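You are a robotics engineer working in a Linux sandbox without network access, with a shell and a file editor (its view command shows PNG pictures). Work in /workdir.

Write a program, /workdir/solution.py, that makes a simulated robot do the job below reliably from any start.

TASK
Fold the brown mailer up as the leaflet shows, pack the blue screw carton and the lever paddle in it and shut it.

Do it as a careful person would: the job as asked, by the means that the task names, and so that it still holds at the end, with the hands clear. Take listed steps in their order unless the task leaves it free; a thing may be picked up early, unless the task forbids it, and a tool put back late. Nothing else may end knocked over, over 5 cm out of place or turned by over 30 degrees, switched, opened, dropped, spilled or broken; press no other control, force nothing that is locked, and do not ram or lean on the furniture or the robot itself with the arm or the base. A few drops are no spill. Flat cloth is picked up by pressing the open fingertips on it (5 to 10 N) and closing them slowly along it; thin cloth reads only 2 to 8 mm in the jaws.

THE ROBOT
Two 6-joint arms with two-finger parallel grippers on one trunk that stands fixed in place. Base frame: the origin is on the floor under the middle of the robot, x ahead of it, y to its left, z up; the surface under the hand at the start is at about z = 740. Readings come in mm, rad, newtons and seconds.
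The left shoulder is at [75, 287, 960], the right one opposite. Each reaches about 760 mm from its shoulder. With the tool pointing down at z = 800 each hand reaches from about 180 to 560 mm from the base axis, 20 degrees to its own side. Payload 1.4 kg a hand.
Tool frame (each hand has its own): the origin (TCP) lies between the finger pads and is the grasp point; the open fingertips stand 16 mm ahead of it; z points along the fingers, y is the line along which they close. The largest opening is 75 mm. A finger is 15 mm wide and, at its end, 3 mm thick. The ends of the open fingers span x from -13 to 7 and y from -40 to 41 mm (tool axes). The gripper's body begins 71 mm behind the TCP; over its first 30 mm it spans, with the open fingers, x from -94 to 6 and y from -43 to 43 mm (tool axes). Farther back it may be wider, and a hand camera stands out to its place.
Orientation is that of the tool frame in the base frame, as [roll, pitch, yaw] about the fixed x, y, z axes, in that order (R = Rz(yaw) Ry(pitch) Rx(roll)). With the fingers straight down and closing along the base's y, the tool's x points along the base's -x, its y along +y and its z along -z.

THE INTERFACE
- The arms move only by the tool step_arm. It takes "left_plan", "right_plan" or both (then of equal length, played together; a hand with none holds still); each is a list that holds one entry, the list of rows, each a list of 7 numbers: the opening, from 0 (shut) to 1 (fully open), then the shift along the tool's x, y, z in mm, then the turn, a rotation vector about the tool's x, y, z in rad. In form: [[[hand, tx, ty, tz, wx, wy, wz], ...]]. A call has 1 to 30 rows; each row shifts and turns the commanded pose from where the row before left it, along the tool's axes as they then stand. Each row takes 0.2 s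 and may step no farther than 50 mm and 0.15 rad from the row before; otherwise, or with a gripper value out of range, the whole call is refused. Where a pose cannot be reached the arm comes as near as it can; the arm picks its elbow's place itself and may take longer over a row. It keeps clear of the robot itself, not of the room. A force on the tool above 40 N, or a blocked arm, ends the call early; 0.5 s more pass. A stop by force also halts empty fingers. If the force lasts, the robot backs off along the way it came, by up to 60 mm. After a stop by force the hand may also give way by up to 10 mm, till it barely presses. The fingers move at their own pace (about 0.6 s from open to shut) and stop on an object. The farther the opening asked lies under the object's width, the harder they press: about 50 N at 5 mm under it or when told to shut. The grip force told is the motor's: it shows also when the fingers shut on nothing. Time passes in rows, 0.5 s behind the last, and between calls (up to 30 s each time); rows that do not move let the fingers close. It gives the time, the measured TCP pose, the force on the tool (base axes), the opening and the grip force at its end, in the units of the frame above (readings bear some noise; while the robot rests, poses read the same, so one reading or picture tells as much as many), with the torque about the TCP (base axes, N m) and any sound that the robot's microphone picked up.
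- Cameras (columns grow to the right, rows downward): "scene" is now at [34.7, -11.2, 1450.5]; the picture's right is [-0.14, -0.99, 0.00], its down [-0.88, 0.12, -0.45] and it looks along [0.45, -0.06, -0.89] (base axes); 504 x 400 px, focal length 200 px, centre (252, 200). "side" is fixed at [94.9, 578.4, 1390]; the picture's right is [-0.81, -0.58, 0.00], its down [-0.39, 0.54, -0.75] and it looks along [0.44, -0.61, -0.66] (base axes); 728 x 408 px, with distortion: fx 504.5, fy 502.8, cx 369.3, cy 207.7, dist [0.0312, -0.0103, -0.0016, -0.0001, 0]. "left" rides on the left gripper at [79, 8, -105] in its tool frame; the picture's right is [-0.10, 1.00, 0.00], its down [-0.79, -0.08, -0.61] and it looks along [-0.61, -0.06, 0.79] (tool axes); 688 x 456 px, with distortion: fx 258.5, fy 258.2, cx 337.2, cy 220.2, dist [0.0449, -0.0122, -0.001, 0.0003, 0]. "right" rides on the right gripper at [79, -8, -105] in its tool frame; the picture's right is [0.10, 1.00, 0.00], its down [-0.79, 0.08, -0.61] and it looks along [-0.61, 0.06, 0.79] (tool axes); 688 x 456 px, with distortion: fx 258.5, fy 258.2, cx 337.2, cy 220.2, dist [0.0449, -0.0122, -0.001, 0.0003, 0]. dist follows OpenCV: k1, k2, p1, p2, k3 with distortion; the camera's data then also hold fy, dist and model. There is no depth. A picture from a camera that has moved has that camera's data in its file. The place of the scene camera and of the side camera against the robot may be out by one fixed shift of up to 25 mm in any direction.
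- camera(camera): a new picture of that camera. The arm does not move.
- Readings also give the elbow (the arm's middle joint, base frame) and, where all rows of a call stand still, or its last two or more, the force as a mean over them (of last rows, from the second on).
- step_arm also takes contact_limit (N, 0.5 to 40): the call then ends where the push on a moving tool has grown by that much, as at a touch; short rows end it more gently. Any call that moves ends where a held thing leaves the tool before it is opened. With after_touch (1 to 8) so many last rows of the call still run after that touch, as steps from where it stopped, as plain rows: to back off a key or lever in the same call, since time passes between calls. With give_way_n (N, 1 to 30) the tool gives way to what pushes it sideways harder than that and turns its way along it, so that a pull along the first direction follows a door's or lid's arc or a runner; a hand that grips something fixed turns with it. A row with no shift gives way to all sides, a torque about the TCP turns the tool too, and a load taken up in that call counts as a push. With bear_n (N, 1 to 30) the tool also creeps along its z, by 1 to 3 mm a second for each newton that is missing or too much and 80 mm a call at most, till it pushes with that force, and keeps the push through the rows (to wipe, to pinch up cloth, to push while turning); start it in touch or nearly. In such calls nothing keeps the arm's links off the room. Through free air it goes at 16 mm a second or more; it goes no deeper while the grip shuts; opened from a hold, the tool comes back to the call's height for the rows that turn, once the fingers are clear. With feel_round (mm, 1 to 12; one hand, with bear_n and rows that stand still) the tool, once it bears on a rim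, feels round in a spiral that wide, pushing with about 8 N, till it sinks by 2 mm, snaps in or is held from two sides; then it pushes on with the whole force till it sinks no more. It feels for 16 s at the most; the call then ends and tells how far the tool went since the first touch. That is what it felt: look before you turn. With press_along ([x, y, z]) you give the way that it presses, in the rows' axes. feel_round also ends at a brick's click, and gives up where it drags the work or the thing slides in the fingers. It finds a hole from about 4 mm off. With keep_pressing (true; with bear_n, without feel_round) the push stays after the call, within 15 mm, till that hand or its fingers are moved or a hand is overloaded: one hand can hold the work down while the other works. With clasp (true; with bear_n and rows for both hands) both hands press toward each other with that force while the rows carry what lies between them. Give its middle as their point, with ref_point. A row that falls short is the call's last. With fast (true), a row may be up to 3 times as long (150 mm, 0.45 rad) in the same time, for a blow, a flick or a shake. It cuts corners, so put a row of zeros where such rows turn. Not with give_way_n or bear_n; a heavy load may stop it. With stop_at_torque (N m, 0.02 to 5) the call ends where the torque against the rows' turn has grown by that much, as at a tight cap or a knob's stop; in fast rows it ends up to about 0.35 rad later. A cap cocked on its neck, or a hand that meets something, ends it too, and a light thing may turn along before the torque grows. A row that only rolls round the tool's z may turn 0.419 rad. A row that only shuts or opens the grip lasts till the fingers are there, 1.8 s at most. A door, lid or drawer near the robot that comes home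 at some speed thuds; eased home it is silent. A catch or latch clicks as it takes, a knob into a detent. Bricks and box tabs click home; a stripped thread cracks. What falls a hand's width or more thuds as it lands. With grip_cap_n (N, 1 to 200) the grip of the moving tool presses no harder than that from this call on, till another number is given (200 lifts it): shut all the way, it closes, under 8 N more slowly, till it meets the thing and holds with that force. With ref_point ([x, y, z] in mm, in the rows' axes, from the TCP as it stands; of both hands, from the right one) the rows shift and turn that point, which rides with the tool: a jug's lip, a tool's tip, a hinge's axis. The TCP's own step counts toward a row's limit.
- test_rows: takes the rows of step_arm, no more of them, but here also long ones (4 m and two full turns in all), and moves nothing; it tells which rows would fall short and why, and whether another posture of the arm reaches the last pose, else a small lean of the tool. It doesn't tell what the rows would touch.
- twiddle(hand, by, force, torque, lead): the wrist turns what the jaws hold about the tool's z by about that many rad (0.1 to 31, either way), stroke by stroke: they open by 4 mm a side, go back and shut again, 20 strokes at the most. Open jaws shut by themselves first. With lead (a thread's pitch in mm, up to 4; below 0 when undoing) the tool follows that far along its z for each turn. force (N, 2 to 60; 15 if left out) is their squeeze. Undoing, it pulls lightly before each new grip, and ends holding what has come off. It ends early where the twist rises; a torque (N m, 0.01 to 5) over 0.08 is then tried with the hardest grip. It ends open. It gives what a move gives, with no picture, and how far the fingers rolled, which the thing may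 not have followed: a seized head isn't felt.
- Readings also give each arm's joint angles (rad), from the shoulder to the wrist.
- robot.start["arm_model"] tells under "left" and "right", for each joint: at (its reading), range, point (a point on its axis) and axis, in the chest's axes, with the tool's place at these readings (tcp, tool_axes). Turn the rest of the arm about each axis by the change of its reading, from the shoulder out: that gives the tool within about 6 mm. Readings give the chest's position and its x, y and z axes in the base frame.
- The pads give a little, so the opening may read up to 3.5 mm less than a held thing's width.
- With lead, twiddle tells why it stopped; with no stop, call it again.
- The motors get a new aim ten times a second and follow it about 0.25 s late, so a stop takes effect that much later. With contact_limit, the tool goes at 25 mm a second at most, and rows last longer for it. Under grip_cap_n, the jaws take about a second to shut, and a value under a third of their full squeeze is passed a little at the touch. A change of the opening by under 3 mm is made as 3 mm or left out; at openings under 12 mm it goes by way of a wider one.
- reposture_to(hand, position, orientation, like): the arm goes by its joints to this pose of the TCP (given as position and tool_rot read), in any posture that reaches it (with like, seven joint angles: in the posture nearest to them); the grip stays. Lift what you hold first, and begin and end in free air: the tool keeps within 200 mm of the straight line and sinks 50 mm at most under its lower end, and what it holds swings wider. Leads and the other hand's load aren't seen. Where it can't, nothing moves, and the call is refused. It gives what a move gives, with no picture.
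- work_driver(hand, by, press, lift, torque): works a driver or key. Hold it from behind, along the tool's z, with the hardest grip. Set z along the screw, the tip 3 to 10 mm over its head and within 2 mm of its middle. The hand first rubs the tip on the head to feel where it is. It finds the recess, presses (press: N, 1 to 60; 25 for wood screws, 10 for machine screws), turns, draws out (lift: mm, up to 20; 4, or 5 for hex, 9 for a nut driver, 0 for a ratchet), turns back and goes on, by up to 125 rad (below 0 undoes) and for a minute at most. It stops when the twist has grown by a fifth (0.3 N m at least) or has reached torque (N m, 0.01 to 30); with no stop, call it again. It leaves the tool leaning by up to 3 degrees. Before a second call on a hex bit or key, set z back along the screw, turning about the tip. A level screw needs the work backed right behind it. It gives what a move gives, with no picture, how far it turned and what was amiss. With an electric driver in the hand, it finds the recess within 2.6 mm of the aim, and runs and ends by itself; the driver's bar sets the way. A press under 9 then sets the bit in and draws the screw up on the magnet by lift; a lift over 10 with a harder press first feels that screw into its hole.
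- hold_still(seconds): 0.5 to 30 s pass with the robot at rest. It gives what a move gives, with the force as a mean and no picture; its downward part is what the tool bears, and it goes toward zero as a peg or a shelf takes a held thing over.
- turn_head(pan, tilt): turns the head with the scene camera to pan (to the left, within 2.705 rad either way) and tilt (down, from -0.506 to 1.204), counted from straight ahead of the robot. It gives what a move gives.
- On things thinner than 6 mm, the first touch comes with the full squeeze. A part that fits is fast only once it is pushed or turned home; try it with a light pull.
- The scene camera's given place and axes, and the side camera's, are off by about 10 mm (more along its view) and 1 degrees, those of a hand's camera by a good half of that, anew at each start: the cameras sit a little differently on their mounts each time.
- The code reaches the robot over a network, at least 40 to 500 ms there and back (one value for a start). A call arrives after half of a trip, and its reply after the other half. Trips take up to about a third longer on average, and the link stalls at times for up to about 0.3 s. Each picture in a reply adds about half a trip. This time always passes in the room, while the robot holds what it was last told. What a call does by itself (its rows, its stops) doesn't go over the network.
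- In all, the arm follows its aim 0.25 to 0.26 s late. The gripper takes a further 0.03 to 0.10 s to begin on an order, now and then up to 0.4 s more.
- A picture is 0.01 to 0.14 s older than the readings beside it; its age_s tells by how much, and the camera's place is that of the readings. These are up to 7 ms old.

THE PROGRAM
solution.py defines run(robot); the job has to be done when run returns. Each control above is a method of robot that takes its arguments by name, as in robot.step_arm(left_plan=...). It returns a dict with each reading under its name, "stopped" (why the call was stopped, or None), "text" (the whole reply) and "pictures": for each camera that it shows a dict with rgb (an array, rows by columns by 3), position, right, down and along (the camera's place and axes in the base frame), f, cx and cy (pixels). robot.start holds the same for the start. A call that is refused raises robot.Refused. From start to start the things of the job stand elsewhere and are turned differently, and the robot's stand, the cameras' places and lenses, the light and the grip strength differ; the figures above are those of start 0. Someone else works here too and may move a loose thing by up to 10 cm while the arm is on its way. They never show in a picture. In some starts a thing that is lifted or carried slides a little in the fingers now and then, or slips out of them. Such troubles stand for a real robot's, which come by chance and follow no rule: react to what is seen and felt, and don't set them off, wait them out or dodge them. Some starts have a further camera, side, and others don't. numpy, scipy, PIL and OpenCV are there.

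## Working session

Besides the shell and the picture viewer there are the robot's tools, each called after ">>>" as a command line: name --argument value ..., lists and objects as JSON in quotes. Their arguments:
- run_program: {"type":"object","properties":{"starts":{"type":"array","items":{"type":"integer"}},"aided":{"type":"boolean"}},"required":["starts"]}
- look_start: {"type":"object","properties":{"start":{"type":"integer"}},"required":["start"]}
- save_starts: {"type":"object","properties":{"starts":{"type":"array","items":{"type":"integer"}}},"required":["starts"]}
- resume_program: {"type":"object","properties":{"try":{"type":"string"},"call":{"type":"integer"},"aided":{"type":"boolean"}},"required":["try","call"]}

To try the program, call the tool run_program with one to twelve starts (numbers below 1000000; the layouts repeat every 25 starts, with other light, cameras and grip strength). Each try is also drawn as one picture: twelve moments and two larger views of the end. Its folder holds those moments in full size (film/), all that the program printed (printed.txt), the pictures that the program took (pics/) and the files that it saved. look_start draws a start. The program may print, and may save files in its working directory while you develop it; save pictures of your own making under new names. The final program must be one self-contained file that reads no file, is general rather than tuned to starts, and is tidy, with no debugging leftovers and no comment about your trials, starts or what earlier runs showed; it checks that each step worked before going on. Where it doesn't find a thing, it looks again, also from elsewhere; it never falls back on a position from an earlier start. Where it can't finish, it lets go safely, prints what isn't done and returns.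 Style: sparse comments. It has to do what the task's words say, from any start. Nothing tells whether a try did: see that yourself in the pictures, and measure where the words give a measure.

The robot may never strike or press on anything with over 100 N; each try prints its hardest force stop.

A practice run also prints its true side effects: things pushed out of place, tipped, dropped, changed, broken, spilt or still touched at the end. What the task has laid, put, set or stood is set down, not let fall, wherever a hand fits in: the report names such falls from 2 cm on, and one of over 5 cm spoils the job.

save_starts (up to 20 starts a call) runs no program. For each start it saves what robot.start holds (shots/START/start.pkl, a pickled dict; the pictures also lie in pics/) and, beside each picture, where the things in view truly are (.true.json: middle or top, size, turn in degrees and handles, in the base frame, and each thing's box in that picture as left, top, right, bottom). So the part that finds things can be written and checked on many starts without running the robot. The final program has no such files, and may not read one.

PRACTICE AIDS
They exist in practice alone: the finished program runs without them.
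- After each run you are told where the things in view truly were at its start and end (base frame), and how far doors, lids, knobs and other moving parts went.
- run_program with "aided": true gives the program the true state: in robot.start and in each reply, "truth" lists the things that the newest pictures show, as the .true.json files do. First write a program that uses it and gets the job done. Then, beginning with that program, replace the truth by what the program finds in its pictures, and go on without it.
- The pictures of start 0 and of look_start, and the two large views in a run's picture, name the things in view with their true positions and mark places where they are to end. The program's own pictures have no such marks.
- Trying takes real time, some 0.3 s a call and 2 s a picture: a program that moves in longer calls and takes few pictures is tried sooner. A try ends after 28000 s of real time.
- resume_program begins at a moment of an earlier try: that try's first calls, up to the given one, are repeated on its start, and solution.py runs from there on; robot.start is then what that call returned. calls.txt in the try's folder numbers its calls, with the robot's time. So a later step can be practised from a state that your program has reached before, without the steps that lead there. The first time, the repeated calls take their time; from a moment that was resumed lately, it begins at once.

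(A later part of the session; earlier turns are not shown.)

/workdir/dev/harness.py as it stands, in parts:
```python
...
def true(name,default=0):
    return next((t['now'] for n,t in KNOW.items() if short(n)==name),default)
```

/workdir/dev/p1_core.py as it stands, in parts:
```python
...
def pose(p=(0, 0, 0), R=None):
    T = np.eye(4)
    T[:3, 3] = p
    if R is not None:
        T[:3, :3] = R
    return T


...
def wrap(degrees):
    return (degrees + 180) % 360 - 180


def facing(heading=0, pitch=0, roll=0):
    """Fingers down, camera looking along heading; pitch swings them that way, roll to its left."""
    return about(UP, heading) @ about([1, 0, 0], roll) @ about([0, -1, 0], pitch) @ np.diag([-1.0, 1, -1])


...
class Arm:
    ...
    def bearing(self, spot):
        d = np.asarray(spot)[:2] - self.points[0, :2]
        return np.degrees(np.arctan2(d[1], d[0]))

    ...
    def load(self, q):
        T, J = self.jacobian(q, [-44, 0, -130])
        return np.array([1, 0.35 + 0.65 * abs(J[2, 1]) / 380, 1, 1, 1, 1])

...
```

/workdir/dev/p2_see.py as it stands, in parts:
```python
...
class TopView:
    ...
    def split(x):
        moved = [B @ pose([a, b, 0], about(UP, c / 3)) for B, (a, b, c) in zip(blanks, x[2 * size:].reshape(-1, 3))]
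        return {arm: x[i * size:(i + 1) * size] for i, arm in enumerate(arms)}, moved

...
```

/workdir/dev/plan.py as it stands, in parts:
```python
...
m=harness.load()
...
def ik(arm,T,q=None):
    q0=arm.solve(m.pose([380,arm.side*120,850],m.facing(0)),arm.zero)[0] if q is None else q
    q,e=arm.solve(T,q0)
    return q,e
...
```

View /workdir/v/a.jpg

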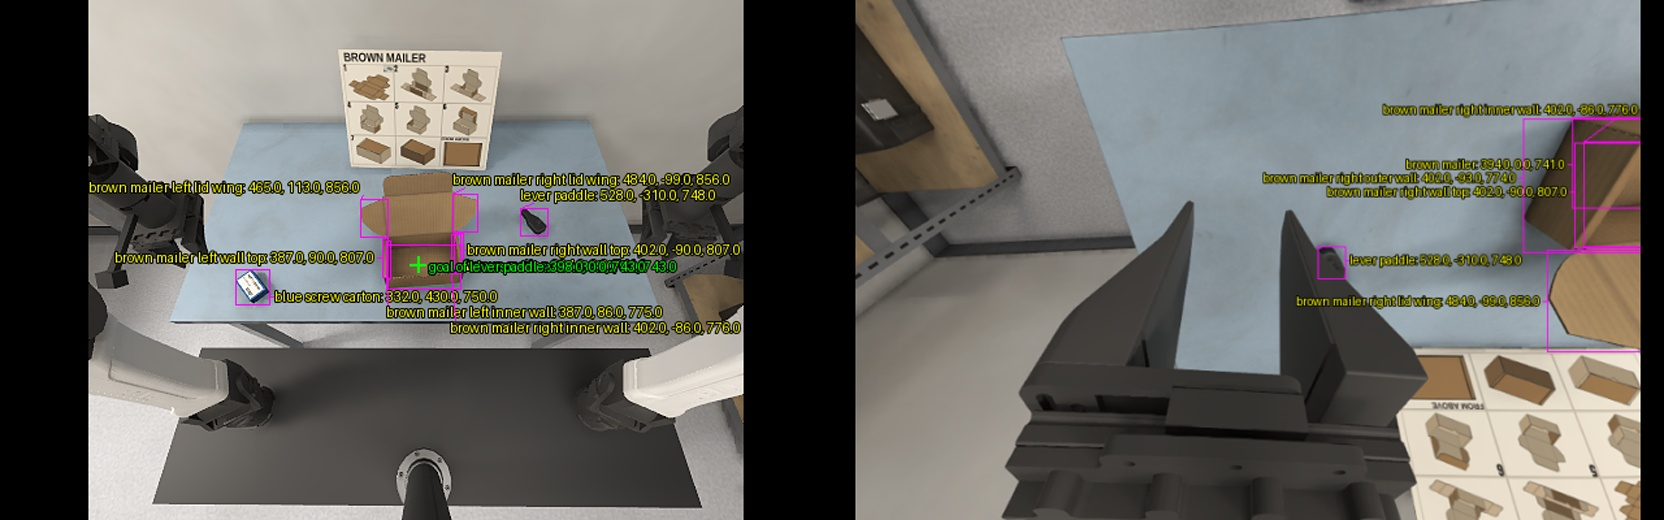

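```bash
cd /workdir
cat > /tmp/it.py <<'E'
import sys; sys.path.insert(0,'/workdir/dev')
import json,glob,numpy as np
from plan import *
for k in range(25):
    T={}
    for f in glob.glob(f'/workdir/shots/{k}/pics/*.true.json'):
        d=json.load(open(f)); d=d if isinstance(d,list) else d['things']
        T.update({t['name']:t for t in d})
    b=T['brown mailer']; out=f"{k:2d} box {b['centre'][0]:4.0f} {b['centre'][1]:5.0f} lam {m.wrap(b['yaw']+90):5.0f} |"
    for n,arm in (('blue screw carton',L),('lever paddle',R)):
        if n not in T: out+=' missing |'; continue
        t=T[n]; x,y,_=t['centre']; be=arm.bearing([x,y]); d=(t['yaw']-be+90)%180-90
        best=None
        for roll in (0,5,-5,10,-10,15,-15,20,-20,25,-25,30,-30):
            for pitch in (20,28,36,44):
                P=m.pose([x,y,748],m.facing(be+d,pitch,roll))
                if ik(arm,P)[1]<1: best=(pitch,roll); break
            if best: break
        out+=f" {x:4.0f} {y:5.0f} r {np.hypot(x-60,y-arm.side*300):4.0f} d {d:4.0f} {str(best):10s} size {t['size']}|"
    print(out)
E
python /tmp/it.py
```

```text
 0 box  409   -14 lam    30 |  405   286 r  345 d  -24 (20, 0)    size [75.0, 46.0, 21.0]|  397  -335 r  339 d   74 (20, 0)    size [85.0, 37.0, 17.0]|
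 1 box  423   -30 lam    19 |  521   347 r  463 d   51 (20, 0)    size [75.0, 46.0, 21.0]|  348  -388 r  301 d   41 (20, 0)    size [85.0, 37.0, 17.0]|
 2 box  396  -123 lam   -14 |  472   226 r  419 d   42 (20, 0)    size [75.0, 46.0, 21.0]|  532  -405 r  484 d  -56 (20, 0)    size [85.0, 37.0, 17.0]|
 3 box  449   -89 lam    11 |  570   259 r  512 d   86 (20, -5)   size [75.0, 46.0, 21.0]|  362  -327 r  303 d   34 (20, 0)    size [85.0, 37.0, 17.0]|
 4 box  449   -25 lam   -43 |  421   287 r  361 d   60 (20, 0)    size [75.0, 46.0, 21.0]|  425  -332 r  366 d    5 (20, 0)    size [85.0, 37.0, 17.0]|
 5 box  333    52 lam    26 |  319   394 r  276 d  -42 (20, 0)    size [75.0, 46.0, 21.0]|  400  -252 r  343 d   36 (20, 0)    size [85.0, 37.0, 17.0]|
 6 box  440   163 lam  -129 |  615   385 r  561 d  -41 (28, 0)    size [75.0, 46.0, 21.0]|  486  -238 r  430 d   63 (20, 0)    size [85.0, 37.0, 17.0]|
 7 box  423  -167 lam    65 |  339   257 r  282 d  -32 (20, 0)    size [75.0, 46.0, 21.0]|  400  -535 r  413 d   70 (20, 0)    size [85.0, 37.0, 17.0]|
 8 box  426   -13 lam    11 |  332   430 r  301 d   17 (20, 0)    size [75.0, 46.0, 21.0]|  528  -310 r  468 d   33 (20, 0)    size [85.0, 37.0, 17.0]|
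 9 box  405   -69 lam   -92 |  424   200 r  377 d    1 (20, 0)    size [75.0, 46.0, 21.0]|  269  -423 r  243 d   46 (20, 0)    size [85.0, 37.0, 17.0]|
10 box  544   -71 lam  -134 |  516   201 r  467 d    5 (20, 0)    size [75.0, 46.0, 21.0]|  454  -538 r  460 d   54 (20, 0)    size [85.0, 37.0, 17.0]|
11 box  441    53 lam    36 |  494   451 r  460 d  -43 (20, 0)    size [75.0, 46.0, 21.0]|  436  -191 r  391 d  -50 (20, 0)    size [85.0, 37.0, 17.0]|
12 box  435    82 lam   -13 |  395   345 r  338 d  -55 (20, 0)    size [75.0, 46.0, 21.0]|  666  -160 r  622 d   75 (20, -25)  size [85.0, 37.0, 17.0]|
13 box  447   -45 lam   -55 |  396   209 r  348 d   46 (20, 0)    size [75.0, 46.0, 21.0]|  280  -260 r  224 d  -36 (20, 0)    size [85.0, 37.0, 17.0]|
14 box  422    19 lam   -19 |  329   334 r  271 d  -40 (20, 0)    size [75.0, 46.0, 21.0]|  480  -321 r  421 d   13 (20, 0)    size [85.0, 37.0, 17.0]|
15 box  395    48 lam    34 |  311   351 r  256 d  -29 (20, 0)    size [75.0, 46.0, 21.0]|  519  -405 r  471 d  -67 (20, 0)    size [85.0, 37.0, 17.0]|
16 box  402   -59 lam    26 |  438   294 r  378 d  -79 (20, 0)    size [75.0, 46.0, 21.0]|  338  -378 r  289 d  -16 (20, 0)    size [85.0, 37.0, 17.0]|
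17 box  357   -41 lam    39 |  348   232 r  296 d   -1 (20, 0)    size [75.0, 46.0, 21.0]|  270  -320 r  211 d   45 (20, 0)    size [85.0, 37.0, 17.0]|
18 box  464    69 lam    12 |  563   434 r  521 d   53 (20, 0)    size [75.0, 46.0, 21.0]|  475  -302 r  415 d  -13 (20, 0)    size [85.0, 37.0, 17.0]|
19 box  338   -75 lam    23 |  257   211 r  216 d  -89 (20, 0)    size [75.0, 46.0, 21.0]|  513  -335 r  454 d   17 (20, 0)    size [85.0, 37.0, 17.0]|
20 box  371    19 lam   -31 |  306   284 r  247 d   22 (20, 0)    size [75.0, 46.0, 21.0]|  279  -282 r  220 d   28 (20, 0)    size [85.0, 37.0, 17.0]|
21 box  474  -111 lam    -8 |  452   204 r  404 d   17 (20, 0)    size [75.0, 46.0, 21.0]|  512  -486 r  489 d  -24 (20, 0)    size [85.0, 37.0, 17.0]|
22 box  512  -150 lam  -119 |  454   175 r  413 d  -20 (20, 0)    size [75.0, 46.0, 21.0]|  456  -500 r  444 d   47 (20, 0)    size [85.0, 37.0, 17.0]|
23 box  434    96 lam   -40 |  424   425 r  385 d   13 (20, 0)    size [75.0, 46.0, 21.0]|  398  -224 r  346 d   53 (20, 0)    size [85.0, 37.0, 17.0]|
24 box  446  -204 lam    54 |  433   177 r  393 d  -29 (20, 0)    size [75.0, 46.0, 21.0]|  390  -438 r  358 d  -37 (20, 0)    size [85.0, 37.0, 17.0]|
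```

```bash
cd /workdir && cat > /tmp/crop.py <<'E'
import json,glob,cv2,numpy as np
for name,out in (('lever paddle','a'),('blue screw carton','b')):
    C=[]
    for f in glob.glob('/workdir/shots/*/pics/*.true.json'):
        d=json.load(open(f)); d=d if isinstance(d,list) else d['things']
        for t in d:
            if t['name']==name:
                l,tp,r,b=t['box']; im=cv2.imread(f.replace('.true.json','.png'))
                if l>5 and tp>5 and r<im.shape[1]-5 and b<im.shape[0]-5: C.append(((r-l)*(b-tp),f,t,im))
    C.sort(key=lambda c:-c[0]); ims=[]
    for _,f,t,im in C[:12]:
        l,tp,r,b=t['box']; cx,cy=(l+r)//2,(tp+b)//2; h=max(r-l,b-tp)//2+12
        c=cv2.getRectSubPix(im,(2*h,2*h),(cx,cy)); c=cv2.resize(c,(250,250),interpolation=cv2.INTER_CUBIC); c=(255*(c/255.)**0.6).astype(np.uint8)
        cv2.putText(c,f.split('/')[3]+f.split('_')[-1][:5],(3,15),0,0.5,(0,255,255),1); ims.append(c)
    globals()[out]=np.vstack([np.hstack(ims[i:i+6]) for i in (0,6)])
cv2.imwrite('/workdir/v/a.jpg',np.vstack([a,b[:250]]))
E
python /tmp/crop.py
```

```text
Traceback (most recent call last):
  File "/tmp/crop.py", line 8, in <module>
    l,tp,r,b=t['box']; im=cv2.imread(f.replace('.true.json','.png'))
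             ~^^^^^^^
KeyError: 'box'
```

View /workdir/v/a.jpg

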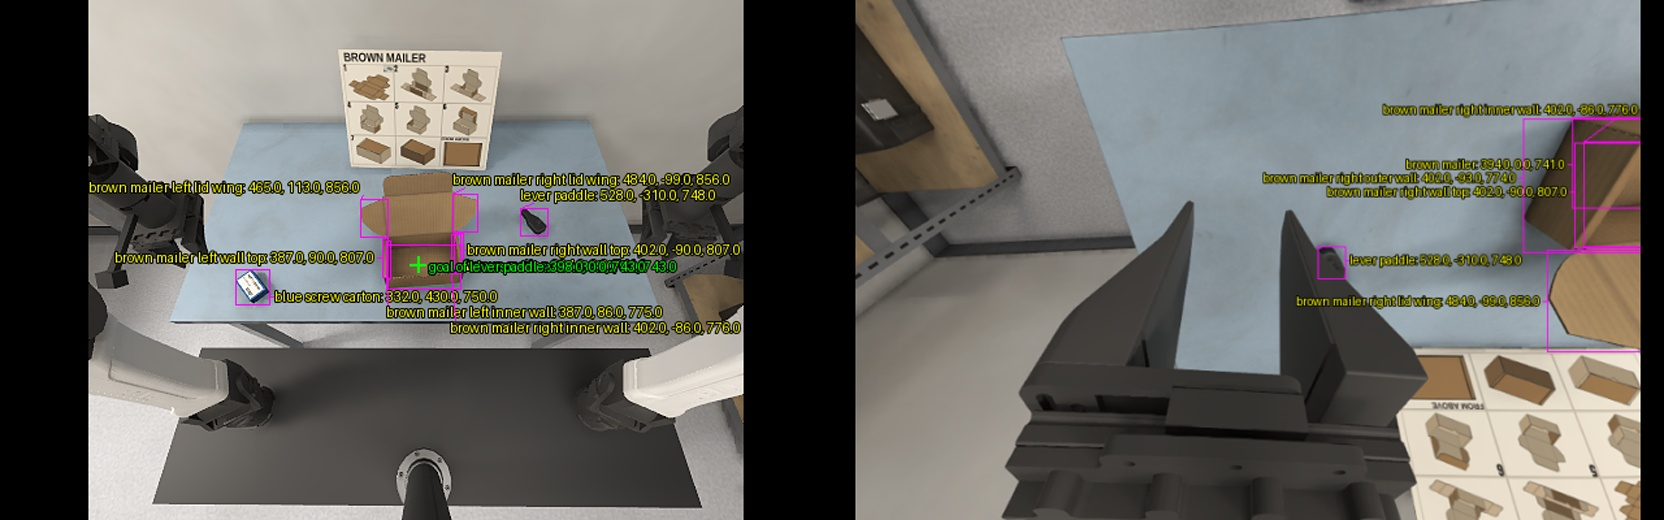

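```bash
cd /workdir && sed -i "s/if t\['name'\]==name:/if t['name']==name and 'box' in t:/" /tmp/crop.py && python /tmp/crop.py
```

```text
(no output)
```

View /workdir/v/a.jpg

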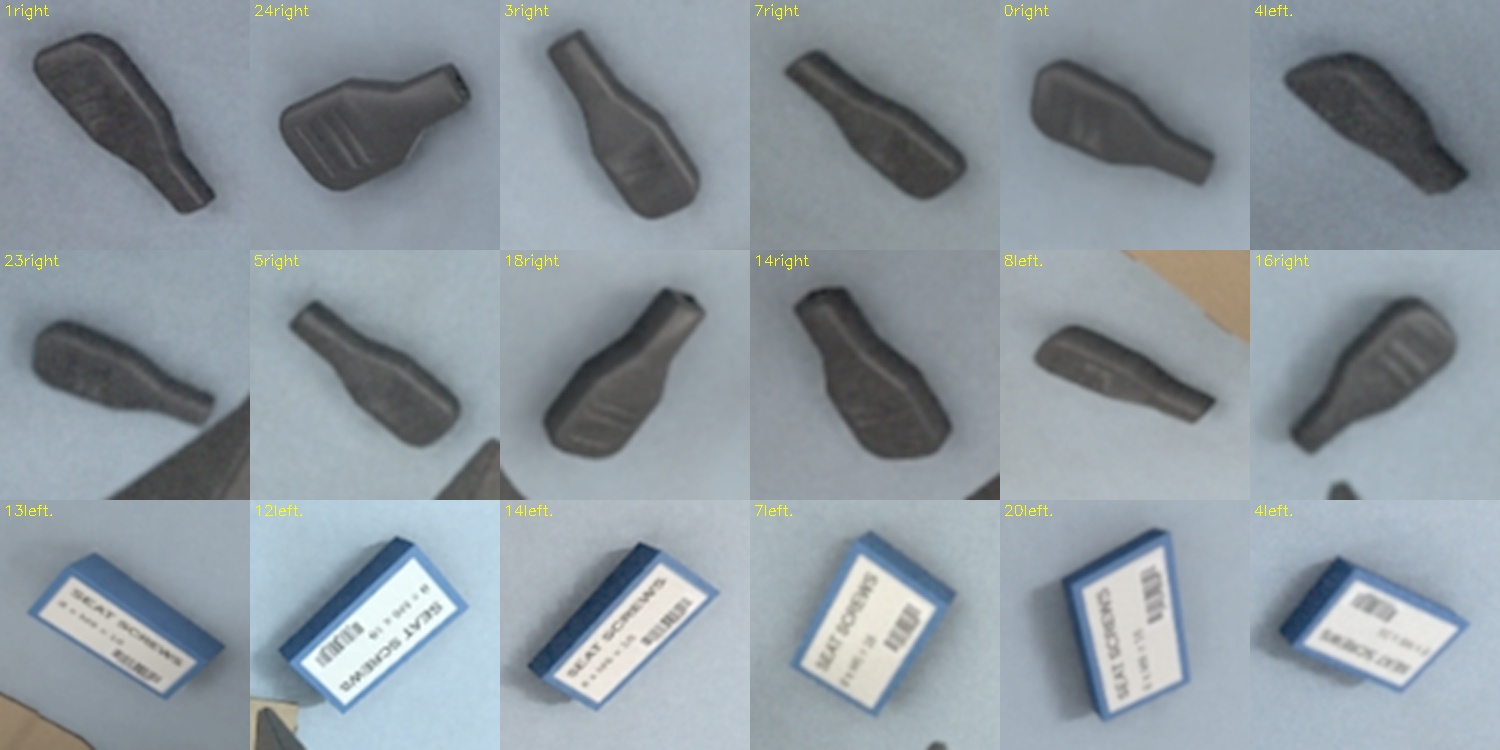

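```bash
cd /workdir; ls; wc -l dev/*.py
```

```text
chk.sh
dev
dry.py
geo.py
last.sh
pics
runs
shots
solution.py
start0
summ.py
v
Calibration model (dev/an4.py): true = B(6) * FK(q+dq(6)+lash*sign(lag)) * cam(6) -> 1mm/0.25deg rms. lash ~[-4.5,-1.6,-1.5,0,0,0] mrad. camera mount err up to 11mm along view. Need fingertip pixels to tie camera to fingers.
Each run_program start costs ~1.5k tokens of output. Machine may restart: keep work in files.
'X hand out of reach' in reply ends the call early for both hands -> cmd tracking lost (resync with reposture_to). Lag start1: j0 +-6, j1 +20/-28, j2 +12/-19, j3 +-20, j4 +-20, j5 +-13 mrad (noise 3-4).
kp probably [80,80,80,10,10,10] (very soft wrist: ~0.17 N/mm radial with tool down). No matplotlib.
Finger (tool frame): camera-side edge straight x=+7 from z=16 to -55; tip x -4..7; other edge 45deg to (-48,-27) then to (-92,-42). thickness 3 at tip, ~10 at 25mm back, ~26 at z=-45. roll axis at x=-44, wrist cylinder r~25 z -85..-200; camera cube 20mm at (79,8,-105) on a rod.
   14 dev/an1.py
   15 dev/an10.py
    9 dev/an2.py
   16 dev/an3.py
   28 dev/an4.py
   21 dev/an5.py
   11 dev/an6.py
   23 dev/an7.py
    9 dev/an8.py
   27 dev/an9.py
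   76 dev/base0.py
   16 dev/cam0.py
   42 dev/coll.py
   14 dev/coll0.py
   41 dev/coll1.py
   14 dev/coll2.py
   27 dev/expA.py
   55 dev/fit0.py
  123 dev/harness.py
  411 dev/p1_core.py
  217 dev/p2_see.py
  388 dev/p3_job.py
   38 dev/plan.py
   14 dev/reach.py
   17 dev/reach2.py
   19 dev/reach3.py
   28 dev/reach4.py
   16 dev/reach5.py
   16 dev/t1.py
 1745 total
```

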